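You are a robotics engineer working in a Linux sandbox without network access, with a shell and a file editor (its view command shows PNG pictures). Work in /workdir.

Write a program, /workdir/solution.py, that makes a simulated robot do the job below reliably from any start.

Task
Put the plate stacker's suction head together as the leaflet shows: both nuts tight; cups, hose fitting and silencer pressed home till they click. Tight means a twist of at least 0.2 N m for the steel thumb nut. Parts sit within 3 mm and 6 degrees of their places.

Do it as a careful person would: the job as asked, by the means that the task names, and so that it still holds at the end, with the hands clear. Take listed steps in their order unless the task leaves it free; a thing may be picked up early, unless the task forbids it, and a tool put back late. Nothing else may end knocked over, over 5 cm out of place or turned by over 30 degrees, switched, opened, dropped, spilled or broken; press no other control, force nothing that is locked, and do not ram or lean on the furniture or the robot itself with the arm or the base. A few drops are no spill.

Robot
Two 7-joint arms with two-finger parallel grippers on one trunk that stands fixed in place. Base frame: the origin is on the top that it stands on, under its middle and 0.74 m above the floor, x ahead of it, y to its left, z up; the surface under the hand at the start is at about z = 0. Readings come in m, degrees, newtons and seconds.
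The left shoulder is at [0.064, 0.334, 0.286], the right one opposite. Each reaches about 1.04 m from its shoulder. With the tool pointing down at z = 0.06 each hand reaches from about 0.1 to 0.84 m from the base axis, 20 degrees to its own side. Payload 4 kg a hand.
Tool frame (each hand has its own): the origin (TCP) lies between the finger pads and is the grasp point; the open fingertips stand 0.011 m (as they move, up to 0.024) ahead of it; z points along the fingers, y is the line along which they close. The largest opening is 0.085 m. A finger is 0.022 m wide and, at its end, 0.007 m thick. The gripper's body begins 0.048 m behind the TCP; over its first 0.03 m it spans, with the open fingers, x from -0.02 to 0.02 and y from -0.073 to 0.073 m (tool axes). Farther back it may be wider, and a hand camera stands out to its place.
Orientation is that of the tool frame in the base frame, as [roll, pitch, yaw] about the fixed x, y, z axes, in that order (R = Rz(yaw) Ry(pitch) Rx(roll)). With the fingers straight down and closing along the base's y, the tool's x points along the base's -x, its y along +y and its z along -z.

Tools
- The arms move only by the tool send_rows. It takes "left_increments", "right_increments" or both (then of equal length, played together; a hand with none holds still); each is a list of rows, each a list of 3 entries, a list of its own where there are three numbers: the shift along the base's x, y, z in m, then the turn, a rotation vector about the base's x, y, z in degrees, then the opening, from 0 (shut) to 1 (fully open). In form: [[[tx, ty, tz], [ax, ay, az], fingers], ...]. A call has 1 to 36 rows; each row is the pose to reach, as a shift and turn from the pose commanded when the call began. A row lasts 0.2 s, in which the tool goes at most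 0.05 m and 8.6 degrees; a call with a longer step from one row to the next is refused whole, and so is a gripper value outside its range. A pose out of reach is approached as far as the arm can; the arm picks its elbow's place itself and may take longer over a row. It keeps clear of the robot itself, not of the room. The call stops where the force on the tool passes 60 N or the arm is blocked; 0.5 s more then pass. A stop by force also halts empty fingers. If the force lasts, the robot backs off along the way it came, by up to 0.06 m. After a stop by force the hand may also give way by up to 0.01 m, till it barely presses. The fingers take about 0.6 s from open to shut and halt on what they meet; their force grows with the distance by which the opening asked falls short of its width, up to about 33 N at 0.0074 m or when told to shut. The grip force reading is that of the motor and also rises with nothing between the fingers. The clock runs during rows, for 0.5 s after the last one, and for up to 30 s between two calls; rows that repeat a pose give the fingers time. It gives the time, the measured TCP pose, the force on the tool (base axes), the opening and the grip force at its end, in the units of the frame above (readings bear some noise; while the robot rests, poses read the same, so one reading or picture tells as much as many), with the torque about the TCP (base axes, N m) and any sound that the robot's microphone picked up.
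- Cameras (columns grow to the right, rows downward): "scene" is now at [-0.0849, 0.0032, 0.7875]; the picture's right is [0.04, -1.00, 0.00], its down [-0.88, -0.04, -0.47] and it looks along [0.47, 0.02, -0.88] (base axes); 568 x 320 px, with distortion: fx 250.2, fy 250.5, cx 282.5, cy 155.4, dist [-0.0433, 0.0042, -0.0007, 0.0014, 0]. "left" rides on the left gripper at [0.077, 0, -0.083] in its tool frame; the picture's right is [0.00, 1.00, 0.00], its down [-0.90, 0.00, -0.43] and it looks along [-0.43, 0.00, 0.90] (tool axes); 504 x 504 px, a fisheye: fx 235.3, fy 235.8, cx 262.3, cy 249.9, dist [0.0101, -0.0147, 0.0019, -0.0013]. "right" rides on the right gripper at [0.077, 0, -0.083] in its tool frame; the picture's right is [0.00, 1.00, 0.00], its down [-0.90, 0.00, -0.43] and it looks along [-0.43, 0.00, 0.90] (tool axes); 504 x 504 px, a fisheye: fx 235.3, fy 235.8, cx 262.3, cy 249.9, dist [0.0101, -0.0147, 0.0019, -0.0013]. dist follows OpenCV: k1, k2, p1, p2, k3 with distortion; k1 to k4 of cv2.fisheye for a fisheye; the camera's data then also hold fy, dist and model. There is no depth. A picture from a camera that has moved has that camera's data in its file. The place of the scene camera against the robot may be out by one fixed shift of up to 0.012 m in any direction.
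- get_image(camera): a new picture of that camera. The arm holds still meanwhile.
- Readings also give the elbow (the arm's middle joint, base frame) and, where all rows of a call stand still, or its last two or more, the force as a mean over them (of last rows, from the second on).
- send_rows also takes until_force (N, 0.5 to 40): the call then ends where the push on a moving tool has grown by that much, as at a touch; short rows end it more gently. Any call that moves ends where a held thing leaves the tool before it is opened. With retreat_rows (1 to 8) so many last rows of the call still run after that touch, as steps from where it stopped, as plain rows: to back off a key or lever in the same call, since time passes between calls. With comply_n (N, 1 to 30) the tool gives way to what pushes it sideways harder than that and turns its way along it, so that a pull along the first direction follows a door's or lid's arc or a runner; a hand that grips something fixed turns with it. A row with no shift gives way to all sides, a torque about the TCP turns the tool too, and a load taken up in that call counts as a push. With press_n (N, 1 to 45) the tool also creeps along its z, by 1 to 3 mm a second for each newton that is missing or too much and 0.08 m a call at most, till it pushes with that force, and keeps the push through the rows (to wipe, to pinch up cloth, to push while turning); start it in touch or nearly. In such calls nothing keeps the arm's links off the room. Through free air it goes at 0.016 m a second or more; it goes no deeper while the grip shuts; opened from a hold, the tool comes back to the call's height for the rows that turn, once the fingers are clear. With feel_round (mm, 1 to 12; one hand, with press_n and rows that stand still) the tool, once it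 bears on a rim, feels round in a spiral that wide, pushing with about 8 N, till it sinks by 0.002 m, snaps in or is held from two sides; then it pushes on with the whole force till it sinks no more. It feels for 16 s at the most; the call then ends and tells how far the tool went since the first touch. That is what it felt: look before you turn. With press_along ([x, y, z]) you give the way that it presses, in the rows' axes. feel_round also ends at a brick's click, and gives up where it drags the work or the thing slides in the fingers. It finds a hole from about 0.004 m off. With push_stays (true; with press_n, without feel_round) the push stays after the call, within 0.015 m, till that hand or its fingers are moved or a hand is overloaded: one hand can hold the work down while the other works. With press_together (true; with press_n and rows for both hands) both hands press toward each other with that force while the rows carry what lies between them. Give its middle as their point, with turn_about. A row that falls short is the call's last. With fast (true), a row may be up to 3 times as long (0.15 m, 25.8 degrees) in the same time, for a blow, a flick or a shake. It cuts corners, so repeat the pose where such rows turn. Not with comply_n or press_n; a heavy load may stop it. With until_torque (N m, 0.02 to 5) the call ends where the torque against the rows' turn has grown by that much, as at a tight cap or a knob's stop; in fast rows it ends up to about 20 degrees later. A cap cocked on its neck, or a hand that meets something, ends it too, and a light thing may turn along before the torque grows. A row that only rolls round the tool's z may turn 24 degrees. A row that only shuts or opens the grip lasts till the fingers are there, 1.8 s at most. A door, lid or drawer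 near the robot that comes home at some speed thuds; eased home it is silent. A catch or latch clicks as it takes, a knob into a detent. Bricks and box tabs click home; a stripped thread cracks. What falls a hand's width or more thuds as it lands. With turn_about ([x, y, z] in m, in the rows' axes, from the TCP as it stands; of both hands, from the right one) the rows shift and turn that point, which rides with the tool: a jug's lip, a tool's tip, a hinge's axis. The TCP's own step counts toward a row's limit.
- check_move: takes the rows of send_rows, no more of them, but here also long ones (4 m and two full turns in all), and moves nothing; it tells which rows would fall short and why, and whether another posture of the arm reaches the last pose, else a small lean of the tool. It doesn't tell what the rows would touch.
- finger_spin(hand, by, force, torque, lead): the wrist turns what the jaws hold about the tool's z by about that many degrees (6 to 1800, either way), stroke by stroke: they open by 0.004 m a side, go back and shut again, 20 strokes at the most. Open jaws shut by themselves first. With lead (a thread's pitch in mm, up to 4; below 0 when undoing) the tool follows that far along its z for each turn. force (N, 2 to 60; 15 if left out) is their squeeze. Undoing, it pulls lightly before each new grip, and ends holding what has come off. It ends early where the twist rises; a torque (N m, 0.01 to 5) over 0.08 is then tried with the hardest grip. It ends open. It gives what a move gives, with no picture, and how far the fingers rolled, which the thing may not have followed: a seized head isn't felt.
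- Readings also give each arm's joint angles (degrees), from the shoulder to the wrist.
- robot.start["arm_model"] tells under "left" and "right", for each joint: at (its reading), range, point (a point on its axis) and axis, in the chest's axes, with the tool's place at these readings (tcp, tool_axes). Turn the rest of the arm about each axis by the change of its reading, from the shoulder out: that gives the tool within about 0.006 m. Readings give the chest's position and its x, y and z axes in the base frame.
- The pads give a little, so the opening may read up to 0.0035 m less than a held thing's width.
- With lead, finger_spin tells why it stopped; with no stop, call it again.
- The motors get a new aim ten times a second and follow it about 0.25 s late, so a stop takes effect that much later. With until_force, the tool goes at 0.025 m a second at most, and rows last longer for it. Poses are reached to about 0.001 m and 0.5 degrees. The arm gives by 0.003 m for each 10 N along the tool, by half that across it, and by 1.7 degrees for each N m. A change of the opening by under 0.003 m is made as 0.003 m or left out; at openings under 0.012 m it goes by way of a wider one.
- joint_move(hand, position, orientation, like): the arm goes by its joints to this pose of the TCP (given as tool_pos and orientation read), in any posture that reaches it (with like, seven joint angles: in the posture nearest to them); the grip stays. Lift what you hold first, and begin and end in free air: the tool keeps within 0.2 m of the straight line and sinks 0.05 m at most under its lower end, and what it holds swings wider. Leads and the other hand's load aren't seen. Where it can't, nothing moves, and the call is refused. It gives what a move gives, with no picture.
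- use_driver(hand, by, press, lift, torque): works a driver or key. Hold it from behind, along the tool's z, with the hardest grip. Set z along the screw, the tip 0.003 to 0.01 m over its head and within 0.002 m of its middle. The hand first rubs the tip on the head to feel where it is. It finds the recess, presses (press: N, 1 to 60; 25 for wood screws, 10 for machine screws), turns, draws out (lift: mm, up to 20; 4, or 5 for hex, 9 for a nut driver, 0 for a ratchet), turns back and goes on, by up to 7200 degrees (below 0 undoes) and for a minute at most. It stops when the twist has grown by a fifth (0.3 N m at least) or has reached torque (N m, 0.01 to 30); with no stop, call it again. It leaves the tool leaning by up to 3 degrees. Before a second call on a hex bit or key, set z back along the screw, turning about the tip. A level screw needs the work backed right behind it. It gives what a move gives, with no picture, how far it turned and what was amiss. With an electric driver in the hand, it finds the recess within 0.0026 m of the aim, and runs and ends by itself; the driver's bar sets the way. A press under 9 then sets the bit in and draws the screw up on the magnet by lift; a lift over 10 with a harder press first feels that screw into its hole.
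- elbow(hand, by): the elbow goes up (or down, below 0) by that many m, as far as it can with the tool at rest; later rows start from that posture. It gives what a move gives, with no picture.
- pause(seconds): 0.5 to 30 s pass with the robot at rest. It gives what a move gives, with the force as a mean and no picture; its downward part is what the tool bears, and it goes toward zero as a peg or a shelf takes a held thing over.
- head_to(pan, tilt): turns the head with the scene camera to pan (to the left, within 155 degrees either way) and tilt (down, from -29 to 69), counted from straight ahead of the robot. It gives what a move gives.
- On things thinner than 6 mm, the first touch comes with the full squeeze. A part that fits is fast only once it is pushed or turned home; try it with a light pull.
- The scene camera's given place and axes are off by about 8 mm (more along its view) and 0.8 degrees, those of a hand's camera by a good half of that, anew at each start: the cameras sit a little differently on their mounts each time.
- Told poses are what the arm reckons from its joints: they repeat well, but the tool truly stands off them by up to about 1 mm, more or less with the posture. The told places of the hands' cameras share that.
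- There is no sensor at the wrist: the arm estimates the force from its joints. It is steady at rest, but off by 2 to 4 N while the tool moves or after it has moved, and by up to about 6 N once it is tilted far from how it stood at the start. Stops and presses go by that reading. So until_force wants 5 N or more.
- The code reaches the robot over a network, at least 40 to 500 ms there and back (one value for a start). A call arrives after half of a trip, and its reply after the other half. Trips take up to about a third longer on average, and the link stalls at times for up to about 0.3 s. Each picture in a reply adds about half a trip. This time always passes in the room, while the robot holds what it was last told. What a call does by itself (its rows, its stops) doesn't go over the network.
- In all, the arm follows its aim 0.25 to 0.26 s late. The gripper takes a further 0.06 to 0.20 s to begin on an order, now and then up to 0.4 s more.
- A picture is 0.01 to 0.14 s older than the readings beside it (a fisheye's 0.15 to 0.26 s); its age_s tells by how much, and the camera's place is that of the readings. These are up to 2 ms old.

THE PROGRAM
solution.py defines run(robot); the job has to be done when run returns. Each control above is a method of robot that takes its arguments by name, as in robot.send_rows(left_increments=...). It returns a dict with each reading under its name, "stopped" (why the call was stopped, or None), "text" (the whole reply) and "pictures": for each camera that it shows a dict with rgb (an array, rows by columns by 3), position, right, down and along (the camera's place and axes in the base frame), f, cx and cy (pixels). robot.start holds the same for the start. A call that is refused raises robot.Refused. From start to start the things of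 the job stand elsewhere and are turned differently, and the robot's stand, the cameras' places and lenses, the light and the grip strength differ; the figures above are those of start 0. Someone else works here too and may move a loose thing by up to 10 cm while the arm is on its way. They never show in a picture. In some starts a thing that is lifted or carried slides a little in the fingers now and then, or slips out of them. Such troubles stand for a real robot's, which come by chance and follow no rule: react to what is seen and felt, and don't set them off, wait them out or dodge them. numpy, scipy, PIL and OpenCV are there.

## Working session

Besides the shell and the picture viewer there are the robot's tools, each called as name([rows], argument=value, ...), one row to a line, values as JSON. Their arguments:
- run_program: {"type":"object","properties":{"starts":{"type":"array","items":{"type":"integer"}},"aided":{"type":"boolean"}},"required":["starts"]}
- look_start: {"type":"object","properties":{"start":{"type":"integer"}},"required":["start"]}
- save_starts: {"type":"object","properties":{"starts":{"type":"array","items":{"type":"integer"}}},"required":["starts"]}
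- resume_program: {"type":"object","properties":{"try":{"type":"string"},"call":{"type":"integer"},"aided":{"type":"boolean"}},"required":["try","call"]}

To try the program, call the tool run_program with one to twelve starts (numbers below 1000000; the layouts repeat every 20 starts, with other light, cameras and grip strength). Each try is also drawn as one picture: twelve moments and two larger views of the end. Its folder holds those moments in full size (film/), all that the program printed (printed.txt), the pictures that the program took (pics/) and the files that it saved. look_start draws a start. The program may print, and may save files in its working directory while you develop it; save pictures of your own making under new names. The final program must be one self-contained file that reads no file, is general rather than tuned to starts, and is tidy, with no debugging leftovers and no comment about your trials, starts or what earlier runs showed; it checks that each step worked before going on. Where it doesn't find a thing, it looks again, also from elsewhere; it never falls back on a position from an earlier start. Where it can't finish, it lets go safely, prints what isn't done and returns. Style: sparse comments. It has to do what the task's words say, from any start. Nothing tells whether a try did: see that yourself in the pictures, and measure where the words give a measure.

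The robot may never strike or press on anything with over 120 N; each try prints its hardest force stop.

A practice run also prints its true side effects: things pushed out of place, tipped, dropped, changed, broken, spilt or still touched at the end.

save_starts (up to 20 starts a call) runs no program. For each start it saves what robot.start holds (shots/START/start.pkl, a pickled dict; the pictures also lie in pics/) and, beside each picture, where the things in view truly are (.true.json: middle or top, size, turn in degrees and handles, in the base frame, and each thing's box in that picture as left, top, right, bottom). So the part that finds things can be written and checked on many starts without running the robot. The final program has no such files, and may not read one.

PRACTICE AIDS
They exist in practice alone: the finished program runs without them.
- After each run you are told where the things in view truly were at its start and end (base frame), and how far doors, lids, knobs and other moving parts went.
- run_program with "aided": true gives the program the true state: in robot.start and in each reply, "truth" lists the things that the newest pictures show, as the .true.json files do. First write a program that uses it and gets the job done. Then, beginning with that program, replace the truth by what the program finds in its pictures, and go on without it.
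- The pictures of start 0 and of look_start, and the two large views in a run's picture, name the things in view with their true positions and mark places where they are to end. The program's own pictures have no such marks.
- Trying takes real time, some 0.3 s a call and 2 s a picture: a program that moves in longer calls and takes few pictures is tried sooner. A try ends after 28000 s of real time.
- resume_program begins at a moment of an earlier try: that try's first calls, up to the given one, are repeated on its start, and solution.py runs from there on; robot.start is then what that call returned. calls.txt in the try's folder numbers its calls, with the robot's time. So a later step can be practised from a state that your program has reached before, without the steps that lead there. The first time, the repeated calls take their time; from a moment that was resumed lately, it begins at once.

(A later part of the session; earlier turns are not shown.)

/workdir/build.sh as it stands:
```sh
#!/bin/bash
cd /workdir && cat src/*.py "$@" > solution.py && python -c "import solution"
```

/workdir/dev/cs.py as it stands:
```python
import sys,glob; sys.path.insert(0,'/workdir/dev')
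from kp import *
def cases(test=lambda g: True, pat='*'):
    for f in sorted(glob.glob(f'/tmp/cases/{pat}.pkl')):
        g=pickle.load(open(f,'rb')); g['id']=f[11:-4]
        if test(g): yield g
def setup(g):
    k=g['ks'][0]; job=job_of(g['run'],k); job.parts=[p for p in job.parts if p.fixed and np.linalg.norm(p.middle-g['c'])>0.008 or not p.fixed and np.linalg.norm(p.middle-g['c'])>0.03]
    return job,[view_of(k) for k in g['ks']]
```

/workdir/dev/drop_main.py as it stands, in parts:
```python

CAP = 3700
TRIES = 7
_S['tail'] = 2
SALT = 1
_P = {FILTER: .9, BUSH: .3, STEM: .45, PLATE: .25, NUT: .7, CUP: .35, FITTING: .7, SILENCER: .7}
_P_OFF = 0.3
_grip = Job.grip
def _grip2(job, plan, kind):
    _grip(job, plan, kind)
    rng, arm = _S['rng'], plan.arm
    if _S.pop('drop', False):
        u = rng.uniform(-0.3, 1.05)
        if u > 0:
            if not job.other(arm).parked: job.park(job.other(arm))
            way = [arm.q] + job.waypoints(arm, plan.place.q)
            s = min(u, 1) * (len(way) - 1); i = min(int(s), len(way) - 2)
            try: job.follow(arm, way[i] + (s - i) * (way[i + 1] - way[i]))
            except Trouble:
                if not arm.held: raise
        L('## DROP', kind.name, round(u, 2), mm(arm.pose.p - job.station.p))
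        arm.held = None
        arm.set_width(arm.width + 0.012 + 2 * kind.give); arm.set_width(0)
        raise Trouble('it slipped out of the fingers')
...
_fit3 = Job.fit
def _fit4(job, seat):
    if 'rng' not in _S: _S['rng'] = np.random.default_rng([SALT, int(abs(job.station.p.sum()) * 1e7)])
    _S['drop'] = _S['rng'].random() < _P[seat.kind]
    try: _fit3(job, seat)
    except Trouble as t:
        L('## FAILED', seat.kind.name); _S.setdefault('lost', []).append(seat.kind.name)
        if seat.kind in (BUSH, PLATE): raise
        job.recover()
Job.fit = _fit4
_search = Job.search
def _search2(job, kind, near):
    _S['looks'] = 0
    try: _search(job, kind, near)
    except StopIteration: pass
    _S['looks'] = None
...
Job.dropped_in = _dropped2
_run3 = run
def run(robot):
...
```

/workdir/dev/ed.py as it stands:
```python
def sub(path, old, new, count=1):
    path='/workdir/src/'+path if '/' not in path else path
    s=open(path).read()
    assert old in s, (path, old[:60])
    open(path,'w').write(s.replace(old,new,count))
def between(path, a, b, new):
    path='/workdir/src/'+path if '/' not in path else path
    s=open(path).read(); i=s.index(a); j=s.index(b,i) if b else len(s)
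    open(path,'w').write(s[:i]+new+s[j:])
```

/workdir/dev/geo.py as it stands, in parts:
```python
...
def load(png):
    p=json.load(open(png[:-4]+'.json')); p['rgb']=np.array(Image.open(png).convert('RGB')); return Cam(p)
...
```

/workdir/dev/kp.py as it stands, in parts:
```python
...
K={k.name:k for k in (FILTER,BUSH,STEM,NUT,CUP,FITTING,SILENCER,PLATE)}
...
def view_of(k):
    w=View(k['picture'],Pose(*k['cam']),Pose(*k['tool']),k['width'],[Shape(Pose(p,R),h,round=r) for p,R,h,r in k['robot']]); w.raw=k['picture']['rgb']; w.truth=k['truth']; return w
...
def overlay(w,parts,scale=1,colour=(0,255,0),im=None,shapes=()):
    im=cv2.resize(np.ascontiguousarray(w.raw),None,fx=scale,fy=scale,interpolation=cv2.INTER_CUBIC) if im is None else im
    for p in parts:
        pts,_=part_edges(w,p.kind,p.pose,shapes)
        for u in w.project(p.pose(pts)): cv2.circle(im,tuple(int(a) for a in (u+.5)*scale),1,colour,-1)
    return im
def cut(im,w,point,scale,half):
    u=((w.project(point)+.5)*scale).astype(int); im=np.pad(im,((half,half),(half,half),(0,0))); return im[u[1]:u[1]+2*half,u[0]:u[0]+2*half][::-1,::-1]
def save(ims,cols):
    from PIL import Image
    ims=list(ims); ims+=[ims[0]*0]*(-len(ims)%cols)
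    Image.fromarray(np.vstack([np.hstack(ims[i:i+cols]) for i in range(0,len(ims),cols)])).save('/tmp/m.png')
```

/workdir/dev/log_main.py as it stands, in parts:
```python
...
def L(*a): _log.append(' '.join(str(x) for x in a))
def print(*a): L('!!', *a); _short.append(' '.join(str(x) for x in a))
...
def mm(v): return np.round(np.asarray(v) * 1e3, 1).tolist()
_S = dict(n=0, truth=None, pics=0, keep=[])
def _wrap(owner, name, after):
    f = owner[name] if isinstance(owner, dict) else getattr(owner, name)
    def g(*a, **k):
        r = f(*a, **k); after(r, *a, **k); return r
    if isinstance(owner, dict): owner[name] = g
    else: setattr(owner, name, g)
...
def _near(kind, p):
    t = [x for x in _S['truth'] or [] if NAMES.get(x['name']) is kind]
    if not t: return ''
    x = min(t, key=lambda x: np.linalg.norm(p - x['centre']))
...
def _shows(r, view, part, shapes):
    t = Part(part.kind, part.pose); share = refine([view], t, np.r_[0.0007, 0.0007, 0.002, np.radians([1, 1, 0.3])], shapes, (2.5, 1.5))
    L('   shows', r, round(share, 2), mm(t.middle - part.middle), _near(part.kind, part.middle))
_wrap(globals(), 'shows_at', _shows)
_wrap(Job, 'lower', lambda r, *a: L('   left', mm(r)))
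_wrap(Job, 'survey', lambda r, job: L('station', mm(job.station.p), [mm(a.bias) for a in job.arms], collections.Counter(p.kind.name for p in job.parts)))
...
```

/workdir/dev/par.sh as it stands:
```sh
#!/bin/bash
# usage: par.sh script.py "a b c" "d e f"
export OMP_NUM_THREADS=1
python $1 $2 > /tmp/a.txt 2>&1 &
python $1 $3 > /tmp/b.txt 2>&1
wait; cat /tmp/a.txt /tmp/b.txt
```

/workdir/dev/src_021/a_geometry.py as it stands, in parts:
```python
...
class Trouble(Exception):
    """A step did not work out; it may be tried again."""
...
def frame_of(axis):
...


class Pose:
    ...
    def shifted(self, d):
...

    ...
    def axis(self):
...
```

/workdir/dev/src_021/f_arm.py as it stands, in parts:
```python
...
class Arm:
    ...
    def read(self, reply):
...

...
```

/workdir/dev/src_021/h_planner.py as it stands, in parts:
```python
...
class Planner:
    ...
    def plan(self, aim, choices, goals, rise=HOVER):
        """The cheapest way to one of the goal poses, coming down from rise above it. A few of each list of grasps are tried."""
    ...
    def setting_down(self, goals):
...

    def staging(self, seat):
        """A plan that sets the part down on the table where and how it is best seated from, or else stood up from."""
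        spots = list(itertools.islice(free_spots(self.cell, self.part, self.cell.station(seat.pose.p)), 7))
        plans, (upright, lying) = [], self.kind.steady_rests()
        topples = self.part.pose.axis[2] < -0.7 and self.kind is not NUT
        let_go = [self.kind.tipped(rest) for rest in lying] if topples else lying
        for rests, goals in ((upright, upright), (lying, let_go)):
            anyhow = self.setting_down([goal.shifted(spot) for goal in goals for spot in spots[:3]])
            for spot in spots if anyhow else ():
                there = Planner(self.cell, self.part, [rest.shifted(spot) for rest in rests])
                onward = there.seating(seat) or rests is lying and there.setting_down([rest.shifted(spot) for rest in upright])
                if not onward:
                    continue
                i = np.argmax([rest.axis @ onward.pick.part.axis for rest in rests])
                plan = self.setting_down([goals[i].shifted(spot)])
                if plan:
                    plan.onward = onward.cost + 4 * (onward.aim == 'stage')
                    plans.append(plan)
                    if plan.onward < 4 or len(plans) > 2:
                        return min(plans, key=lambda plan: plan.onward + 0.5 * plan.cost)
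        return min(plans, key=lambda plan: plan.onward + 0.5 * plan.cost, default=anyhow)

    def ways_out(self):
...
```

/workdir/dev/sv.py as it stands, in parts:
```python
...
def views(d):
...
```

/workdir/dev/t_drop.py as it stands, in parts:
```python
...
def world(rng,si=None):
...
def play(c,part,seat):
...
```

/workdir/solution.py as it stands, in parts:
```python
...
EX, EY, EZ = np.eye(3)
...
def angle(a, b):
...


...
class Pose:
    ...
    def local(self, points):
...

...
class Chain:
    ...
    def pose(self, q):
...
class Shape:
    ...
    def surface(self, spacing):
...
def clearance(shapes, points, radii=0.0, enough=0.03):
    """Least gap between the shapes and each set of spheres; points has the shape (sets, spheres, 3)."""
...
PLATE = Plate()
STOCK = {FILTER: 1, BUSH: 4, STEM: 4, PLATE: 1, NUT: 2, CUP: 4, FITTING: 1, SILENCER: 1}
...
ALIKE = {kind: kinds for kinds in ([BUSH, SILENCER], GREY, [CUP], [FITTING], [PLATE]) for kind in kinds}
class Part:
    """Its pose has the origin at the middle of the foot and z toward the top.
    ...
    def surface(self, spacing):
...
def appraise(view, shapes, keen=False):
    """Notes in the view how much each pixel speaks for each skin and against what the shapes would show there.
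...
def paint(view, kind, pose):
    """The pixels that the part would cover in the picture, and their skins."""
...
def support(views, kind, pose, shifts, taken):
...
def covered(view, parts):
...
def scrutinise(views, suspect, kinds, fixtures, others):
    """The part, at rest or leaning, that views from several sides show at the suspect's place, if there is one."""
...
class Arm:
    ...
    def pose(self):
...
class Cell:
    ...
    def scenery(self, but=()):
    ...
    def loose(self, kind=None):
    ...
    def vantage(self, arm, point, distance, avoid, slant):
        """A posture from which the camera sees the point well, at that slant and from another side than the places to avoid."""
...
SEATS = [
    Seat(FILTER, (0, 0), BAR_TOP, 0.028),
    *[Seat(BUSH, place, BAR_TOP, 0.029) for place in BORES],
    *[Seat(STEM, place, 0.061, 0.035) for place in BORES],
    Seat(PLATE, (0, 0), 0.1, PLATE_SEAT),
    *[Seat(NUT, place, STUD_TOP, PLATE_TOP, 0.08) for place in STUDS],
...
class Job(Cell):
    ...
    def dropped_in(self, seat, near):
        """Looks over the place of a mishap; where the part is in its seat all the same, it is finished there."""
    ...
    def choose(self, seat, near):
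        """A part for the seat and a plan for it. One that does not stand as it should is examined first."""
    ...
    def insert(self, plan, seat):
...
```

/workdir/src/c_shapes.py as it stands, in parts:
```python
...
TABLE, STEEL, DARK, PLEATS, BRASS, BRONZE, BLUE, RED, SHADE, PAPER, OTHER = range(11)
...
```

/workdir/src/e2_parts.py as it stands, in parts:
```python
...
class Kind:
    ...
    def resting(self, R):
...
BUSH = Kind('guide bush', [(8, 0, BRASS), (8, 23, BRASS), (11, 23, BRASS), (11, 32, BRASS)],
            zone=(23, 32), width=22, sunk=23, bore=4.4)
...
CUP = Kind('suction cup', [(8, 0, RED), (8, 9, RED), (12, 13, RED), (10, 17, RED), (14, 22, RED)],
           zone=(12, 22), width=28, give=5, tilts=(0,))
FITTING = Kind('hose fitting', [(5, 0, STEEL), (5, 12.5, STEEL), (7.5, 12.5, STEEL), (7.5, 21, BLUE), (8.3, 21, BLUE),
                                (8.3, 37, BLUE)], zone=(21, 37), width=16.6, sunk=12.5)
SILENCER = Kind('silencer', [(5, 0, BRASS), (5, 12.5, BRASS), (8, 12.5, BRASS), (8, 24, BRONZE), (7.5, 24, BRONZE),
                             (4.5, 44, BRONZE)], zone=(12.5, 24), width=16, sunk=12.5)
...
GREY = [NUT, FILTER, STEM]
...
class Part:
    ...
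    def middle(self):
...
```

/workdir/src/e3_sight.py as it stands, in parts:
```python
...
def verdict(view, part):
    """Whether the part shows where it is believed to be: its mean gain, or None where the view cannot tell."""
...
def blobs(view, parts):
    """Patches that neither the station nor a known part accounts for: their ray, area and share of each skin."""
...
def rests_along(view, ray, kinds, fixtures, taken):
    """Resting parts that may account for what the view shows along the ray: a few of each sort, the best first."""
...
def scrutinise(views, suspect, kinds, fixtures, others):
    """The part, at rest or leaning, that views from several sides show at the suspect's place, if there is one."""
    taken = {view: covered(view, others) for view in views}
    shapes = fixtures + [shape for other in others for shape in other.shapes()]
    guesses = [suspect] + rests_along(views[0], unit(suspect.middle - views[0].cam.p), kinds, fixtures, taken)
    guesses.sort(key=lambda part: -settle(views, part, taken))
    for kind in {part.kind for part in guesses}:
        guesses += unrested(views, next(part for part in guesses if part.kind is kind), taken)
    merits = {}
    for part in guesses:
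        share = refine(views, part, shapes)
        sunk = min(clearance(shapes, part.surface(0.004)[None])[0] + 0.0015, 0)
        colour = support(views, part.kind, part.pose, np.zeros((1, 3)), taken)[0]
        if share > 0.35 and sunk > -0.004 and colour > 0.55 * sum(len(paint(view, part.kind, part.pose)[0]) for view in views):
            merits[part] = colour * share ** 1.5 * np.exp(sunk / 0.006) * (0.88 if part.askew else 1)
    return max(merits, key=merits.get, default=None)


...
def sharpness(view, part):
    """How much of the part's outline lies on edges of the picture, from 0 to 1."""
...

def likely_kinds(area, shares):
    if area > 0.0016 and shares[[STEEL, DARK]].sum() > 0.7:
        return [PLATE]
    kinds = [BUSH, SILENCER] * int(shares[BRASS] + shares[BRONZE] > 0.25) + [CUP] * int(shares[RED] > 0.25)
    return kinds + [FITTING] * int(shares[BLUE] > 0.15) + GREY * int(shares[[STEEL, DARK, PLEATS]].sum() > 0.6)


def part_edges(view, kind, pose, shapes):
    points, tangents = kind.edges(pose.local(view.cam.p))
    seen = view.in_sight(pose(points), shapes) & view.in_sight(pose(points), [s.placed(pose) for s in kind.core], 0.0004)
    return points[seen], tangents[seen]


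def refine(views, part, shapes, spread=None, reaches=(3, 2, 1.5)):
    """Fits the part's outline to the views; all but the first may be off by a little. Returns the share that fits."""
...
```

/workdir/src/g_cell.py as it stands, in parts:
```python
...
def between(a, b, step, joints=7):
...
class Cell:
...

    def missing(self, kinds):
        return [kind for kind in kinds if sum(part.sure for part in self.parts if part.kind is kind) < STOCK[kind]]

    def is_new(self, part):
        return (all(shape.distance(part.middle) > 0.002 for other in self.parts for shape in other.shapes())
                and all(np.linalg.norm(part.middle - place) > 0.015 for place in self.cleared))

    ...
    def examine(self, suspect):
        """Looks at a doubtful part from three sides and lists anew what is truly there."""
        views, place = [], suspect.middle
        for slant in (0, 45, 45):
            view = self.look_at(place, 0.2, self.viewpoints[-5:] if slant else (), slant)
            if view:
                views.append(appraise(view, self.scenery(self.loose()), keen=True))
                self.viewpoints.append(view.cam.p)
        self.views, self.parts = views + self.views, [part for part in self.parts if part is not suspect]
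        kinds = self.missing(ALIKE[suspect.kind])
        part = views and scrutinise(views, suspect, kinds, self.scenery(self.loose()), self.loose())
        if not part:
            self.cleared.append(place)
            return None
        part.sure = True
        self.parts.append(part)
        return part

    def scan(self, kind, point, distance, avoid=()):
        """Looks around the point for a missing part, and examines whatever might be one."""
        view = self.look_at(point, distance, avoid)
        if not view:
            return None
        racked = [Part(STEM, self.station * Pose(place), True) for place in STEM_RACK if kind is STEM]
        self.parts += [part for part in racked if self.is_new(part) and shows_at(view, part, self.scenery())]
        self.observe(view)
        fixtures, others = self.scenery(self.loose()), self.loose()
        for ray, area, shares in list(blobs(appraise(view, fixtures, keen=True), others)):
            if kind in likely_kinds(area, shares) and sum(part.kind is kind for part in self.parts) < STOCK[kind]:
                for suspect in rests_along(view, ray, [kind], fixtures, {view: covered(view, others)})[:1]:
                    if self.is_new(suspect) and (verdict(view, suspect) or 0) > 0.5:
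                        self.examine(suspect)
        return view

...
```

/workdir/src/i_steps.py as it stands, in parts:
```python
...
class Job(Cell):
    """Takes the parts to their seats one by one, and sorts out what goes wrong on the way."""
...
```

```bash
cd /workdir && cat > dev/t_ex4.py <<'EOF'
import sys; sys.path.insert(0,'/workdir/dev')
from cs import *
import solution as S
ims=[]
for id in sys.argv[1:]:
    g=pickle.load(open(f'/tmp/cases/{id}.pkl','rb')); kind=K[g['name']]; job,views=setup(g)
    if kind is PLATE: job.shadow=[]
    fx=job.scenery(job.loose()); others=job.loose(); views=views[:3]
    for v in views: appraise(v,fx,True)
    s=Part(kind,Pose(g['c']+(0.002,-0.002,0)-kind.length/2*EZ)); kinds=[k for k in ALIKE[kind] if k is kind or sum(p.kind is k and p.fixed for p in job.parts)<STOCK[k]]
    H=[]; _r=S.refine
    def rf(vs,p,shapes,*a):
        r=_r(vs,p,shapes,*a); taken={v:covered(v,others) for v in views}
        col=support(vs,p.kind,p.pose,np.zeros((1,3)),taken)[0]; gap=clearance(shapes,p.surface(0.004)[None])[0]
        H.append((col*r**1.5*np.exp(min(gap+.0015,0)/.006),p,r,col,col/sum(len(paint(v,p.kind,p.pose)[0]) for v in vs),gap)); return r
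    S.refine=rf; scrutinise(views,s,kinds,fx,others); S.refine=_r
    print(id,g['name'],round(g['tilt']),g['pics'],[(p.kind.name,np.round(job.station.local(p.middle)*1e3).tolist()) for p in others if np.linalg.norm(p.middle-g['c'])<0.08]); H.sort(key=lambda h:-h[0])
    near=min((h for h in H if h[1].kind is kind),key=lambda h: np.linalg.norm(h[1].middle-g['c'])*1e3+abs(angle(h[1].pose.axis,EZ)-g['tilt'])/4)
    for m,p,r,col,mean,gap in H[:2]+[near]: print('   ',p.kind.name,'askew' if p.askew else '',round(angle(p.pose.axis,EZ)),np.round((p.middle-g['c'])*1e3,1),'share %.2f col %.0f mean %.2f gap %.1f'%(r,col,mean,gap*1e3))
    sc=1 if kind is PLATE else 3
    ims+=[cut(overlay(v,[H[0][1]],sc),v,g['c'],sc,130) for v in views]+[np.zeros((260,260,3),np.uint8)]*(3-len(views))
save(ims,6)
EOF
python dev/t_ex4.py 020_006 021_026 021_048 021_043 021_059 021_102 021_090 020_004
```

```text
020_006 keeper plate 0 [187, 191, 190, 176] [('plunger stem', [138.0, 244.0, 26.0]), ('plunger stem', [148.0, 241.0, 8.0])]
    keeper plate  0 [-3.5 -0.8 -0. ] share 0.27 col 8292 mean 0.17 gap -3.3
    keeper plate  0 [-5.8  0.4 -0.1] share 0.23 col 7370 mean 0.15 gap -3.1
    keeper plate  0 [-3.5 -0.8 -0. ] share 0.27 col 8292 mean 0.17 gap -3.3
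021_026 plunger stem 45 [138, 106, 103, 49] []
    thumb nut askew 69 [ -1.2   5.4 -11.3] share 0.45 col 3030 mean 1.36 gap 0.7
    thumb nut askew 117 [ -2.3   5.8 -11.6] share 0.40 col 3047 mean 1.33 gap -1.3
    plunger stem askew 40 [ -1.5   6.4 -10.2] share 0.42 col 3482 mean 1.44 gap -12.8
021_048 plunger stem 90 [150, 211, 169, 151] []
    plunger stem askew 91 [-23.2  22.6 -12.2] share 0.33 col 1201 mean 0.36 gap -12.0
    plunger stem askew 127 [-19.4  12.3 -21.6] share 0.67 col 614 mean 0.26 gap -21.9
    plunger stem  0 [-6.5  6.3  0.5] share 0.37 col -103 mean -0.03 gap -20.3
021_043 plunger stem 0 [54, 63, 52, 53] []
    plunger stem  0 [-0.5  0.3  0.4] share 0.79 col 710 mean 0.42 gap 0.9
    plunger stem  0 [-0.4  0.2  0.1] share 0.77 col 704 mean 0.42 gap 0.5
    plunger stem  0 [-0.4  0.2  0.1] share 0.77 col 704 mean 0.42 gap 0.5
021_059 plunger stem 0 [75, 69, 51, 73] []
    plunger stem askew 2 [-0.   0.1 -0.7] share 0.72 col 941 mean 0.54 gap -0.3
    plunger stem  1 [-0.2  0.2 -0.5] share 0.72 col 932 mean 0.53 gap -0.0
    plunger stem  1 [-0.3  0.3 -0.1] share 0.72 col 902 mean 0.52 gap 0.4
021_102 dust filter 180 [13, 11, 12] []
    dust filter askew 0 [ 0.8  0.8 -1.3] share 0.83 col 4876 mean 1.83 gap -1.4
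    dust filter  0 [ 1.   1.  -0.6] share 0.82 col 4865 mean 1.81 gap -0.6
    dust filter  180 [0.5 0.4 0.4] share 0.76 col 5249 mean 1.98 gap 0.4
021_090 thumb nut 0 [81, 84, 82, 83] [('thumb nut', [205.0, -293.0, 8.0])]
    thumb nut  0 [ 0.7 -0.3 -0. ] share 0.59 col 1217 mean 0.42 gap 0.5
    thumb nut askew 129 [ 2.5 -0.1  5. ] share 0.26 col 2234 mean 0.89 gap -1.5
    thumb nut  0 [ 0.7 -0.3 -0. ] share 0.59 col 1217 mean 0.42 gap 0.5
020_004 plunger stem 105 [73, 251, 41, 77] []
    plunger stem  97 [ 2.1  7.3 -3.3] share 0.48 col 3377 mean 0.82 gap -3.6
    plunger stem  96 [0.3 9.3 5.9] share 0.42 col 3431 mean 0.74 gap -2.9
    plunger stem  97 [ 2.1  7.3 -3.3] share 0.48 col 3377 mean 0.82 gap -3.6
```

View /tmp/m.png

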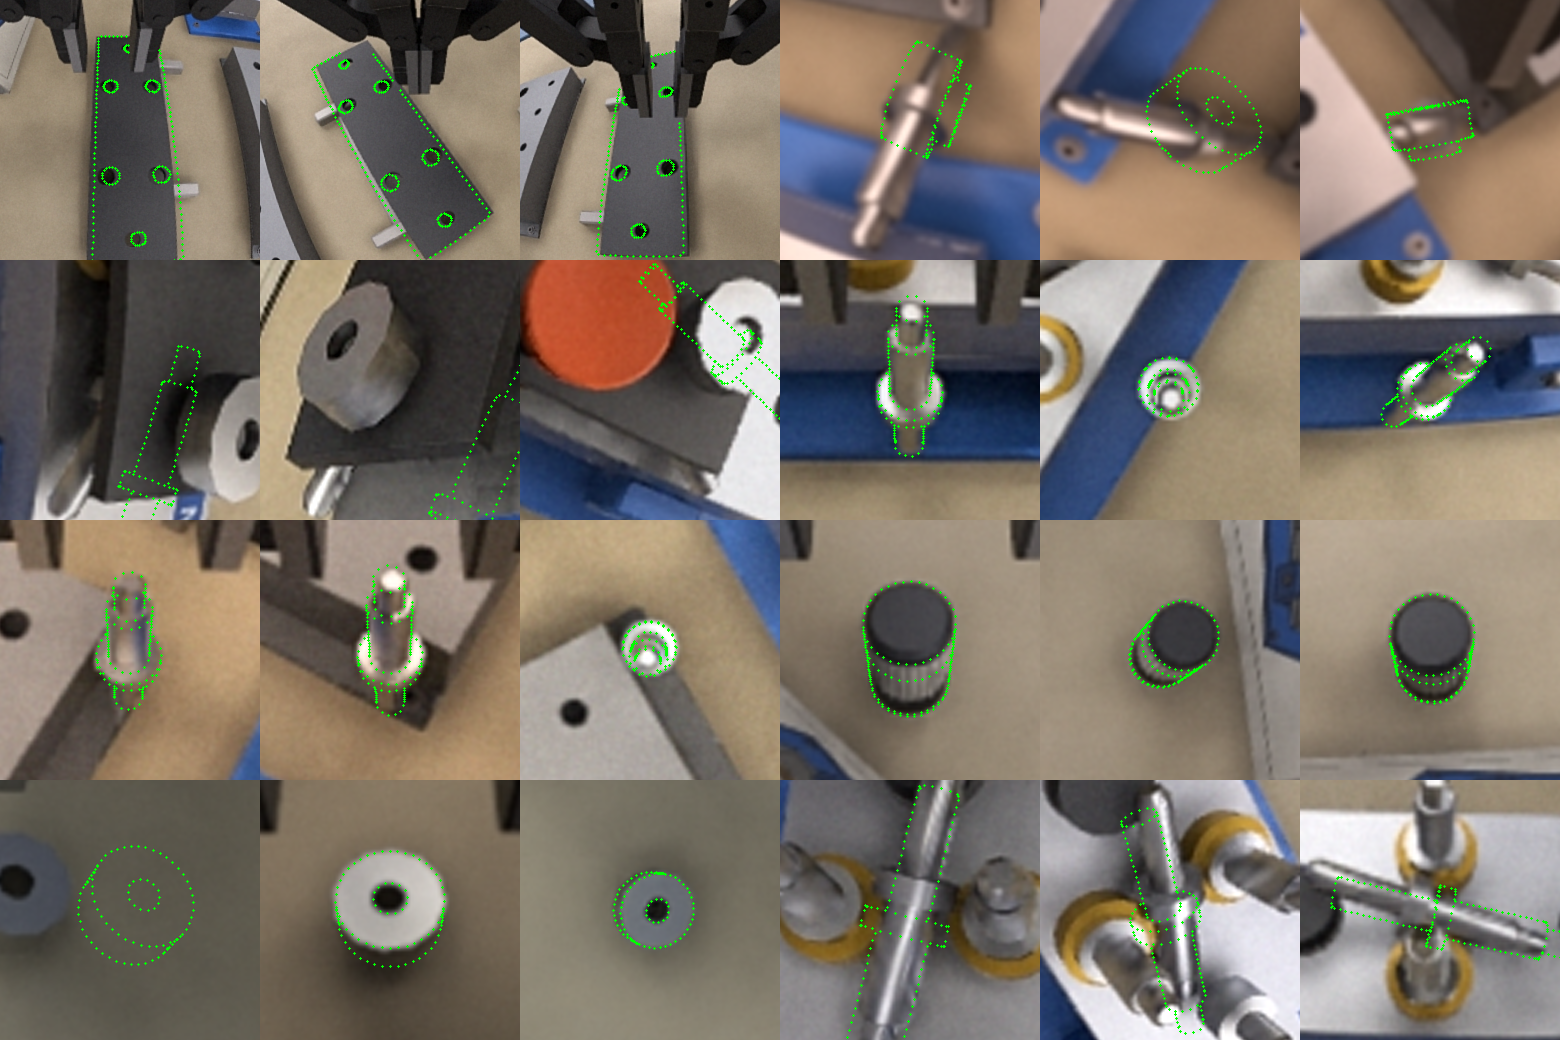

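```bash
cd /workdir && python3 - <<'EOF'
import sys; sys.path.insert(0,'dev')
from ed import *
between('e3_sight.py', "        if share > 0.35 and sunk", "    return max(merits", """        area = sum(len(paint(view, part.kind, part.pose)[0]) for view in views)
        if share + min(colour / area, 0.8) / 2 > 0.76 and sunk > -0.004:
            merits[part] = colour * share * np.exp(sunk / 0.006) * (0.88 if part.askew else 1)
""")
between('g_cell.py', "    def missing(", "    def is_new(", '''    def missing(self, kinds, doubting=True):
        """The kinds of which not all parts are listed; when doubting, only sure parts count."""
        counts = collections.Counter(part.kind for part in self.parts if part.sure or not doubting)
        return [kind for kind in kinds if counts[kind] < STOCK[kind]]

''')
sub('g_cell.py', "        kinds = self.missing(ALIKE[suspect.kind])\n", "        kinds = self.missing(ALIKE[suspect.kind], doubting=False) or [suspect.kind]\n")
sub('g_cell.py', "            if kind in likely_kinds(area, shares) and sum(part.kind is kind for part in self.parts) < STOCK[kind]:", "            if kind in self.missing(likely_kinds(area, shares), doubting=False):")
EOF
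./build.sh; cat dev/t_drop.py; timeout 560 dev/par.sh dev/t_drop.py "0 12" "12 24"
```

```text
import sys; sys.path.insert(0,'/workdir/dev')
from kp import *
XY=[(290,-140),(290,-240),(290,60),(190,-240),(240,110),(240,210),(290,-40),(240,-90),(290,-190),(240,10)]
def world(rng,si=None):
    c=Job(Fake(0)); c.set_station(Pose((*np.array(XY[rng.integers(len(XY))])*MM,0))); c.leaflet=leaflet_shapes(c.station*Pose((0.22,0,0)))
    for a in c.arms:
        a.q=np.radians([85*np.sign(a.chain.foot[1])*a.chain.signs[0],0,0,100,0,80,0]); a.told=a.aim=a.chain.pose(a.q); a.parked=True
    si=si if si is not None else rng.choice([i for i,s in enumerate(SEATS) if s.kind is not PLATE])
    for s in SEATS[:si]:
        c.parts.append(Part(s.kind,c.station*s.home,True)); c.parts[-1].fixed=True
    for i,s in enumerate(SEATS):
        if i>si and s.kind is STEM: c.parts.append(Part(STEM,c.station*Pose(STEM_RACK[i-5]),True))
        if i>si and s.kind is PLATE: c.parts.append(Part(PLATE,c.station*PLATE_REST,True))
        if i>si and s.kind is CUP: c.parts.append(Part(CUP,c.station*Pose((-0.042,-0.217-0.042*(i-12),0.02)),True))
    kind=SEATS[si].kind; shapes=[s for s in c.scenery() if s.skin!=TABLE]+[a.column() for a in c.arms]
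    while True:
        rests=kind.rests(); u=rng.random()
        ups=[r for r in rests if abs(r.axis[2])>.9]; lying=[r for r in rests if abs(r.axis[2])<.9]
        group=lying if u<(.2 if kind is NUT else .65) or kind in (STEM,SILENCER) else ups
        rest=group[rng.integers(len(group))]
        if kind is FITTING and rest.axis[2]>.9: continue
        p=c.station((rng.uniform(-.16,.18),rng.uniform(-.42,.44),0))
        z=max(levels(c.scenery(),p),default=0) if rng.random()<.5 else 0
        pose=rest.shifted(p+z*EZ); d=unit(rng.normal(size=3)*(1,1,0))
        for k in range(25):
            pts=np.vstack([s.surface(0.003) for s in Part(kind,pose).shapes()])
            if clearance(shapes,pts[None]+0.0006*EZ)[0]>0: break
            pose=pose.shifted(d*0.001)
        else: continue
        part=Part(kind,pose,True)
        if z>0 and clearance(shapes,(part.middle*(1,1,0)+z*EZ)[None,None])[0]>0.0005: continue
        c.parts.append(part); return c,part,SEATS[si]
def move(c,arm,q):
    o=c.other(arm)
    if not o.parked:
        g=np.radians([85*np.sign(o.chain.foot[1])*o.chain.signs[0],0,0,100,0,80,0]); c.waypoints(o,g); o.q=g; o.told=o.aim=o.chain.pose(g); o.parked=True
    c.waypoints(arm,q); arm.q=q; arm.told=arm.aim=arm.chain.pose(q); arm.parked=False
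def play(c,part,seat):
    out=[]
    for k in range(5):
        p=Planner(c,part).best(seat)
        if not p: return out+['NONE']
        out.append(f"{'DRAG' if p.aim=='drag' else ''}{p.arm.side[0]}{angle(p.grasp.tool.axis,-EZ):.0f}"+(f"s{p.grasp.short*1e3:.0f}" if p.grasp.short else '')+f"c{p.cost:.0f}")
        try:
            if p.aim=='drag':
                p.arm.width=0; move(c,p.arm,p.pick.q); part.pose=p.place.part; out[-1]+=f'>{np.linalg.norm(p.place.tool.p-p.pick.tool.p)*1e3:.0f}'; continue
            p.arm.width=p.pick.opening; move(c,p.arm,p.pick.q); c.parts.remove(part); p.arm.held=Part(part.kind,p.grasp.tool.inv()); p.arm.width=p.grasp.width
            move(c,p.arm,p.place.q); p.arm.held=None; c.parts.append(part)
        except Trouble: return out+['NOWAY']
        if p.aim=='seat': return out
        part.pose=p.place.part
        if -0.5<part.pose.axis[2]<-0.2: part.pose=max(part.kind.rests(),key=lambda r:r.axis@part.pose.axis).shifted(part.middle*(1,1,0))
    return out+['LOOP']
if __name__=='__main__':
    for n in range(int(sys.argv[1]),int(sys.argv[2])):
        c,part,seat=world(np.random.default_rng(n)); t=time.time()
        head=f"{n} {(c.station.p[:2]*1e3).round().astype(int).tolist()} {part.kind.name[-5:]} {((part.middle-c.station.p)*1e3).round().astype(int).tolist()} ax{part.pose.axis.round(1).tolist()}"
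        r=play(c,part,seat); print(head,' '.join(r),f'{time.time()-t:.0f}s',flush=True)
0 [290, -190] b nut [-154, 279, 7] ax[0.0, 0.0, 1.0] r0c1 1s
1 [240, 110]  stem [163, -152, 8] ax[1.0, 0.0, -0.1] r105c1 r40c5 11s
2 [290, -190]  bush [-129, 96, 10] ax[-0.7, 0.7, 0.1] l75c1 r30s5c4 11s
3 [290, -190]  bush [-27, 24, 62] ax[0.3, -1.0, 0.1] l60c2 l0c0 13s
4 [240, -90] encer [-133, 102, 8] ax[0.9, -0.5, 0.0] l75c1 r30s5c4 19s
5 [290, -40] n cup [62, -218, 11] ax[-0.0, -0.0, -1.0] l135c2 l45c1 l0c0 33s
6 [240, 110] b nut [-33, 429, 7] ax[-0.0, -0.0, -1.0] l120c3 r60c3 r0c0 39s
7 [240, 10] b nut [-83, -162, 7] ax[-0.0, -0.0, -1.0] DRAGl0c1>40 DRAGl0c1>20 r120c4 r60c2 r0c0 27s
8 [240, -90]  stem [108, 328, 26] ax[0.5, 0.9, -0.1] l90c1 l40c5 8s
9 [240, 110] n cup [150, 189, 11] ax[-0.0, -0.0, -1.0] l150c2 l45c2 l0c0 28s
10 [240, -90] encer [-109, 21, 8] ax[0.3, -1.0, 0.0] l90c1 r30s5c4 12s
11 [290, -240]  bush [-150, -293, 10] ax[-0.9, -0.5, 0.1] r30s5c4 1s
12 [290, -40]  bush [-99, -119, 16] ax[0.0, 0.0, 1.0] l0c1 1s
13 [290, -190] n cup [-63, 280, 43] ax[-0.0, -0.0, -1.0] r150c2 r45c1 r0c0 32s
14 [290, -240] n cup [132, 132, 11] ax[0.8, 0.5, 0.3] l45c2 l0c0 6s
15 [240, 10] n cup [-145, 72, 11] ax[0.0, 0.0, 1.0] r0c1 2s
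16 [240, 210] b nut [-107, 175, 7] ax[0.0, 0.0, 1.0] l30c2 r0c1 12s
17 [240, -90] n cup [-74, 100, 11] ax[-0.9, -0.2, 0.3] r75c1 r30c1 r0c0 55s
18 [290, -190]  stem [-132, 414, 8] ax[0.5, -0.9, -0.1] l50c6 5s
19 [240, 210]  stem [-140, -153, 8] ax[-0.7, 0.7, -0.1] r105c3 l40c5 10s
20 [290, -190]  bush [18, -68, 62] ax[0.7, -0.7, 0.1] r30s5c4 1s
21 [190, -240] n cup [-130, 122, 11] ax[-0.9, 0.2, 0.3] l60c4 l0c0 8s
22 [240, -90]  stem [47, -377, 8] ax[0.9, 0.5, -0.1] r50c6 5s
23 [290, -140] n cup [-121, 142, 11] ax[0.0, 1.0, 0.3] r30c2 r0c0 11s
```

```bash
cd /workdir && cat > dev/t_drop2.py <<'EOF'
import sys; sys.path.insert(0,'/workdir/dev')
from t_drop import *
for a in sys.argv[1:]:
    n,si=map(int,a.split(':'))
    c,part,seat=world(np.random.default_rng(n),si); t=time.time()
    head=f"{a} {(c.station.p[:2]*1e3).round().astype(int).tolist()} {part.kind.name[-5:]} {((part.middle-c.station.p)*1e3).round().astype(int).tolist()} ax{part.pose.axis.round(1).tolist()}"
    r=play(c,part,seat); print(head,' '.join(r),((part.middle-c.station.p)*1e3).round(),f'{time.time()-t:.0f}s',flush=True)
EOF
timeout 560 dev/par.sh dev/t_drop2.py "15:11 30:11 31:10 32:5 33:6 34:7 35:0 36:0 37:16 38:16 39:17" "40:11 41:10 42:5 43:8 44:8 45:0 46:0 47:16 48:1 49:2 50:3"
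```

```text
15:11 [240, 10] b nut [-81, 40, 7] ax[-0.0, -0.0, -1.0] DRAGl0c1>40 DRAGl0c0>20 DRAGl0c0>20 DRAGl0c0>20 DRAGl0c1>20 LOOP [-120.  109.    7.] 8s
30:11 [290, -240] b nut [-129, 90, 7] ax[0.0, 0.0, 1.0] l0c1 [-129.   90.    7.] 1s
31:10 [240, 210] b nut [69, -14, 13] ax[0.7, -0.7, 0.0] l60c3 r0c1 [125. -50.   7.] 7s
32:5 [290, -190]  stem [-108, -385, 8] ax[-1.0, 0.3, -0.1] r105c1 r40c5 [125.  75.   8.] 4s
33:6 [290, -190]  stem [149, -201, 8] ax[-0.9, 0.5, -0.1] l50c6 [ 149. -201.    8.] 5s
34:7 [290, -140]  stem [-85, 142, 8] ax[1.0, 0.0, -0.1] r90c1 r40c5 [-150.   75.    8.] 3s
35:0 [290, -240] ilter [158, 394, 11] ax[-0.5, 0.9, 0.0] l30s3c4 [158. 394.  11.] 1s
36:0 [190, -240] ilter [144, -73, 11] ax[0.5, 0.9, 0.0] r50s4c5 [144. -73.  11.] 1s
37:16 [290, -240] tting [-137, 184, 18] ax[-0.0, -0.0, -1.0] l135c2 l30c3 [125. 125.   8.] 28s
38:16 [290, 60] tting [85, 126, 8] ax[-1.0, 0.3, 0.0] r90c1 l30c4 [-150.  -50.    8.] 9s
39:17 [240, 10] encer [-114, -157, 8] ax[-1.0, 0.0, 0.0] l90c1 l30s5c4 [ 125. -200.    8.] 10s
40:11 [240, 210] b nut [160, -369, 7] ax[-0.0, -0.0, -1.0] r120c3 r60c2 r0c0 [125. -75.   7.] 22s
41:10 [290, -40] b nut [-117, 291, 7] ax[-0.0, -0.0, -1.0] l120c3 l45c2 l0c0 [-150.   50.    7.] 24s
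42:5 [290, -140]  stem [-138, 292, 8] ax[-0.9, 0.5, -0.1] r105c1 r40c5 [125.  25.   8.] 5s
43:8 [240, 210]  stem [-153, 302, 8] ax[-0.7, -0.7, -0.1] l105c2 l40c5 [ 125. -250.    8.] 8s
44:8 [290, -40]  stem [-22, 413, 8] ax[0.9, 0.5, -0.1] l40c5 [-22. 413.   8.] 1s
45:0 [240, 10] ilter [53, 301, 11] ax[-1.0, 0.0, 0.0] r90c1 r30s3c3 [125.   0.  11.] 12s
46:0 [240, 210] ilter [-73, 115, 11] ax[0.7, -0.7, 0.0] NONE [-73. 115.  11.] 22s
47:16 [290, -140] tting [83, 356, 8] ax[0.5, 0.9, 0.0] l30c4 [ 83. 356.   8.] 1s
48:1 [290, -240]  bush [-124, -346, 16] ax[-0.0, -0.0, -1.0] l135c4 r30s5c4 [-150.  225.   10.] 11s
49:2 [290, -140]  bush [143, 118, 10] ax[0.7, 0.7, 0.1] l50s3c5 [143. 118.  10.] 1s
50:3 [240, -90]  bush [26, 417, 16] ax[-0.0, -0.0, -1.0] l150c3 l30s5c3 [125.  25.  10.] 9s
```

```bash
cd /workdir && python3 - <<'EOF'
import sys; sys.path.insert(0,'dev')
from ed import *
sub('h_planner.py', """        return min(plans, key=lambda plan: plan.onward + 0.5 * plan.cost, default=anyhow)
""", """        if not anyhow and self.part.pose.axis[2] < -0.95:
            anyhow = self.setting_down([self.kind.resting(frame_of(-EZ)).shifted(spot) for spot in spots[:2]])
        return min(plans, key=lambda plan: plan.onward + 0.5 * plan.cost, default=anyhow)
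""")
sub('h_planner.py', '''"""A plan that sets the part down on the table where and how it is best seated from, or else stood up from."""''', '''"""A plan that sets the part down on the table where and how it is best seated from, or else best turned from."""''')
s=open('dev/log_main.py').read()
s=s.replace("share = refine([view], t, np.r_[0.0007, 0.0007, 0.002, np.radians([1, 1, 0.3])], shapes, (2.5, 1.5))\n    L(", "share = refine([view], t, shapes, np.r_[0.0007, 0.0007, 0.002, np.radians([1, 1, 0.3])], (2.5, 1.5))\n    if r or abs(part.middle[2] - 0.0385) > 0.001: L(")
s=s.replace("_wrap(Job, 'lower'", """_wrap(Cell, 'examine', lambda r, job, s: L('   examined', s.kind.name, mm(s.middle - job.station.p), '->', r and (r.kind.name, mm(r.middle - job.station.p), 'tilt', round(angle(r.pose.axis, EZ)), 'askew' * bool(r.askew)), _near((r or s).kind, (r or s).middle)))
_wrap(Cell, 'scan', lambda r, job, kind, p, *a: L('   scanned', mm(p - job.station.p), [(q.kind.name[-4:], np.round(mm(q.middle - job.station.p)).tolist()) for q in job.loose(kind)]))
_wrap(Job, 'lower'""")
open('dev/log_main.py','w').write(s)
s=open('dev/drop_main.py').read()
i=s.index("_search = Job.search"); j=s.index("_run3 = run")
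s=s[:i]+'''_scan = Job.scan
def _scan2(job, *a, **k):
    if job.failed:
        _S['looks'] += 1
        if _S['looks'] > 16: raise _GiveUp()
    return _scan(job, *a, **k)
Job.scan = _scan2
class _GiveUp(BaseException): pass
'''+s[j:]
s=s.replace("    try: _fit3(job, seat)\n    except Trouble as t:","    _S['looks'] = 0\n    try: _fit3(job, seat)\n    except (Trouble, _GiveUp) as t:").replace("if seat.kind in (BUSH, PLATE): raise\n","if seat.kind in (BUSH, PLATE): raise Trouble('DEV lost')\n")
s=s.replace("SALT = 1","SALT = 2")
s=s.replace("u = rng.uniform(-0.3, 1.05)","u = rng.uniform(-0.5, 1.05)")
open('dev/drop_main.py','w').write(s)
EOF
./build.sh; timeout 560 dev/par.sh dev/t_drop2.py "15:11 7:10" "7:11 60:12"; cat dev/drop_main.py | sed -n 30,60p
```

```text
15:11 [240, 10] b nut [-81, 40, 7] ax[-0.0, -0.0, -1.0] r150c2 r120c2 r60c2 r0c0 [125. -75.   7.] 18s
7:10 [240, 10] b nut [104, -226, 7] ax[-0.0, -0.0, -1.0] r120c3 r60c2 r0c0 [125.  75.   7.] 19s
7:11 [240, 10] b nut [104, -226, 7] ax[-0.0, -0.0, -1.0] r120c3 r60c2 r0c0 [125. -75.   7.] 21s
60:12 [290, -240] n cup [-141, 432, 11] ax[-0.2, 0.9, 0.3] r75c1 r30c1 r0c0 [125. 125.  11.] 27s
    if rng.random() < _P_OFF:
        y = unit(tool.R[:, 1] * (1, 1, 0)); a, b = rng.uniform(-3.5, 3.5), rng.uniform(-1, 1)
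        L('## OFF', round(a, 1), round(b, 1)); tool = tool.shifted(MM * (a * np.cross(y, EZ) + b * y))
    return _lower(job, arm, tool, depth)
Job.lower = _lower2
_fit3 = Job.fit
def _fit4(job, seat):
    if 'rng' not in _S: _S['rng'] = np.random.default_rng([SALT, int(abs(job.station.p.sum()) * 1e7)])
    _S['drop'] = _S['rng'].random() < _P[seat.kind]
    _S['looks'] = 0
    try: _fit3(job, seat)
    except (Trouble, _GiveUp) as t:
        L('## FAILED', seat.kind.name); _S.setdefault('lost', []).append(seat.kind.name)
        if seat.kind in (BUSH, PLATE): raise Trouble('DEV lost')
        job.recover()
Job.fit = _fit4
_scan = Job.scan
def _scan2(job, *a, **k):
    if job.failed:
        _S['looks'] += 1
        if _S['looks'] > 16: raise _GiveUp()
    return _scan(job, *a, **k)
Job.scan = _scan2
class _GiveUp(BaseException): pass
_run3 = run
def run(robot):
    _run3(robot); _b.print('lost', _S.get('lost'))
```

```bash
cd /workdir && (python -m pyflakes solution.py || true) 2>&1 | head; cat > dev/t_flow.py <<'EOF'
"""Smoke test of choose/scan/examine/dropped_in with saved views in place of looks."""
import sys; sys.path.insert(0,'/workdir/dev')
from cs import *
for id in sys.argv[1:]:
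    g=pickle.load(open(f'/tmp/cases/{id}.pkl','rb')); kind=K[g['name']]; job,views=setup(g)
    for p in job.parts: p.sure=p.fixed
    if kind is PLATE: job.shadow=[]; job.parts=[p for p in job.parts if p.kind is not PLATE]
    n=[0]
    def look_at(point,distance,avoid=(),slant=0):
        n[0]+=1; print('  look',np.round(job.station.local(point)*1e3),slant,[(a.side,round(c,1),round(angle((a.chain.pose(q)*a.mount).p-point,EZ))) for a in job.arms for q,c in [job.vantage(a,point,distance,avoid,slant)]])
        if n[0]>8: raise SystemExit
        return view_of(g['ks'][n[0]%len(g['ks'])])
    job.look_at=look_at; job.failed=[Pose()]; job.parts=[p for p in job.parts if p.fixed or p.kind is not kind]
    seat=[s for s in SEATS if s.kind is kind][-1]
    print(id,g['name'],g['tilt'],job.dropped_in(seat,g['c']+(0.02,0.01,0.1)))
    plan,part=job.choose(seat,g['c']); print(plan.aim,np.round((part.middle-g['c'])*1e3,1),angle(part.pose.axis,EZ),part.sure,part.askew)
EOF
python dev/t_flow.py 021_102 021_059 020_007 021_094
```

```text
python3.13: No module named pyflakes
  look [205.  78.   0.] 0 [('left', np.float64(0.5), 1), ('right', np.float64(0.4), 4)]
021_102 dust filter 180 False
  look [187.  70.  19.] 0 [('left', np.float64(0.5), 1), ('right', np.float64(0.4), 4)]
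  look [187.  70.  19.] 45 [('left', np.float64(0.9), 46), ('right', np.float64(0.9), 46)]
  look [187.  70.  19.] 45 [('left', np.float64(1.1), 46), ('right', np.float64(1.4), 46)]
stage [ 0.3  0.7 -0. ] 179.65579513273727 True False
  look [ 32. 197.   0.] 0 [('left', np.float64(0.5), 5), ('right', np.float64(0.5), 5)]
021_059 plunger stem 0 False
  look [ 12. 187.   0.] 0 [('left', np.float64(0.4), 5), ('right', np.float64(0.5), 5)]
seat [ -8.  156.2   1.5] 0.00011459347208369784 True False
  look [165. 281.   0.] 0 [('left', np.float64(0.4), 10), ('right', np.float64(0.5), 0)]
020_007 keeper plate 17 False
  look [146. 272.  15.] 0 [('left', np.float64(0.4), 10), ('right', np.float64(0.5), 0)]
  look [146. 272.  15.] 45 [('left', np.float64(0.7), 45), ('right', np.float64(0.9), 45)]
  look [146. 272.  15.] 45 [('left', np.float64(1.4), 45), ('right', np.float64(1.4), 45)]Traceback (most recent call last):
  File "/workdir/dev/t_flow.py", line 16, in <module>
    plan,part=job.choose(seat,g['c']); print(plan.aim,np.round((part.middle-g['c'])*1e3,1),angle(part.pose.axis,EZ),part.sure,part.askew)
              ~~~~~~~~~~^^^^^^^^^^^^^
  File "/workdir/solution.py", line 1842, in choose
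    raise Trouble('none was found that can be taken')
solution.Trouble: none was found that can be taken
```

```bash
cd /workdir && cat > dev/t_g.py <<'EOF'
import sys; sys.path.insert(0,'/workdir/dev')
from cs import *
for id in sys.argv[1:]:
    g=pickle.load(open(f'/tmp/cases/{id}.pkl','rb')); kind=K[g['name']]; job,views=setup(g)
    if kind is PLATE: job.shadow=[]; job.parts=[p for p in job.parts if p.kind is not PLATE]
    fx=job.scenery(job.loose()); others=job.loose(); out=[]
    for v in views:
        appraise(v,fx,True); r='-'
        for ray,area,sh in blobs(v,others):
            if np.linalg.norm(np.cross(ray,g['c']-v.cam.p))<0.03+0.04*(kind is PLATE):
                ks=likely_kinds(area,sh); s=rests_along(v,ray,[kind],fx,{v:covered(v,others)})[:1]
                r=f"area {area*1e4:.1f} {'in' if kind in ks else 'OUT'} "+(f"verdict {verdict(v,s[0]) or 0:.1f} off {np.linalg.norm(s[0].middle-g['c'])*1e3:.0f}" if s else 'no rest'); 
                if kind in ks and s and (verdict(v,s[0]) or 0)>0.5: r='ok%.0f'%(np.linalg.norm(s[0].middle-g['c'])*1e3); break
        out.append(r)
    if sum(o.startswith('ok') for o in out)<len(out): print(id,g['name'],round(g['tilt']),np.round(g['local']*1e3),out)
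EOF
ids=$(ls /tmp/cases/0*.pkl | sed 's/.*\///;s/.pkl//'); dev/par.sh dev/t_g.py "$(echo "$ids" | awk 'NR%2')" "$(echo "$ids" | awk '!(NR%2)')"
```

```text
020_004 plunger stem 105 [ 1. 35. 63.] ['ok11', 'ok10', '-', '-']
020_006 keeper plate 0 [122. 272.  15.] ['ok12', 'ok1', 'area 6.7 OUT verdict 2.9 off 15', 'ok6']
020_026 guide bush 0 [ 47. 123.  24.] ['area 3.1 in verdict 0.0 off 25', 'ok3', 'ok9', 'ok1']
020_028 thumb nut 0 [116. -86.   8.] ['ok3', 'ok2', 'ok1', 'area 1.6 in verdict 0.0 off 4']
020_032 guide bush 0 [-49.  22.  24.] ['ok1', 'area 2.6 in verdict 0.0 off 17', 'area 2.7 in verdict 0.0 off 31']
021_008 hose fitting 90 [-83.   7.   8.] ['ok2', 'ok1', '-', 'ok1']
021_026 plunger stem 45 [ 17. 159.  25.] ['ok20', 'ok18', 'area 3.1 in verdict 0.0 off 36', 'ok18']
021_048 plunger stem 90 [14. 71. 60.] ['area 3.1 in no rest', 'area 1.3 in verdict 0.0 off 92', 'area 14.1 OUT verdict 1.0 off 49', 'ok18']
021_076 thumb nut 0 [ 1. 78. 80.] ['ok1', '-']
021_086 guide bush 60 [ 14. 157.  13.] ['ok4', 'ok3', '-', 'ok4']
021_100 guide bush 83 [-70. 100.   9.] ['ok1', 'ok1', 'ok3', 'area 2.2 in verdict 0.0 off 11']
020_031 guide bush 83 [-69. 101.   9.] ['ok1', 'ok1', 'ok2', 'area 2.2 in verdict 0.0 off 11']
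020_035 thumb nut 90 [190. 119.  12.] ['area 1.8 in verdict 0.0 off 4', 'ok6', 'ok7', 'ok3']
021_029 thumb nut 0 [152. -22.   8.] ['ok3', 'area 1.5 in verdict 0.0 off 3', 'ok3', 'ok4']
021_041 plunger stem 0 [ 28. 100.  85.] ['ok2', '-']
021_043 plunger stem 0 [50. 46. 41.] ['-', '-', '-', 'ok9']
021_053 suction cup 1 [-15. -35.  84.] ['ok2', 'ok2', 'ok1', '-']
021_059 plunger stem 0 [ 12. 187.  37.] ['area 2.3 in verdict 0.0 off 5', '-', '-', 'ok5']
021_077 guide bush 0 [ 47. -15.  24.] ['ok1', 'ok1', 'ok1', 'area 2.0 in verdict 0.0 off 32']
021_085 dust filter 90 [200. -63.  11.] ['ok1', 'area 17.6 OUT verdict 1.8 off 5', 'area 16.2 OUT verdict 1.3 off 10', 'area 12.4 OUT verdict 1.1 off 24']
021_101 guide bush 0 [-49.  21.  24.] ['ok1', 'area 2.6 in verdict 0.0 off 34', 'area 4.5 in verdict 0.0 off 12']
021_111 suction cup 0 [-18. -37.  84.] ['ok1', 'ok1', '-', '-']
```

```bash
cd /workdir && python3 - <<'EOF'
import sys; sys.path.insert(0,'dev')
from ed import *
sub('g_cell.py', "if self.is_new(suspect) and (verdict(view, suspect) or 0) > 0.5:", "if self.is_new(suspect) and ((verdict(view, suspect) or 0) > 0.5 or sharpness(view, suspect) > 0.55):")
between('e3_sight.py', "def likely_kinds", "def part_edges", '''def likely_kinds(area, shares):
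    kinds = [BUSH, SILENCER] * int(shares[BRASS] + shares[BRONZE] > 0.25) + [CUP] * int(shares[RED] > 0.25)
    kinds += [FITTING] * int(shares[BLUE] > 0.15) + GREY * int(shares[[STEEL, DARK, PLEATS]].sum() > 0.6 and area < 0.0025)
    return kinds + [PLATE] * int(area > 0.0016 and shares[[STEEL, DARK]].sum() > 0.7)


''')
EOF
sed -i 's/PLATE: .25, NUT: .7/PLATE: .45, NUT: .6/; s/BUSH: .3, STEM: .45/BUSH: .22, STEM: .4/; s/CUP: .35, FITTING: .7, SILENCER: .7/CUP: .25, FITTING: .6, SILENCER: .6/; s/_P_OFF = 0.3/_P_OFF = 0.15/; s/CAP = 3700/CAP = 4500/' dev/drop_main.py
./build.sh dev/log_main.py dev/drop_main.py && python -c "import solution" && rm -rf dev/src_022 && cp -r src dev/src_022
```

```text
(no output)
```

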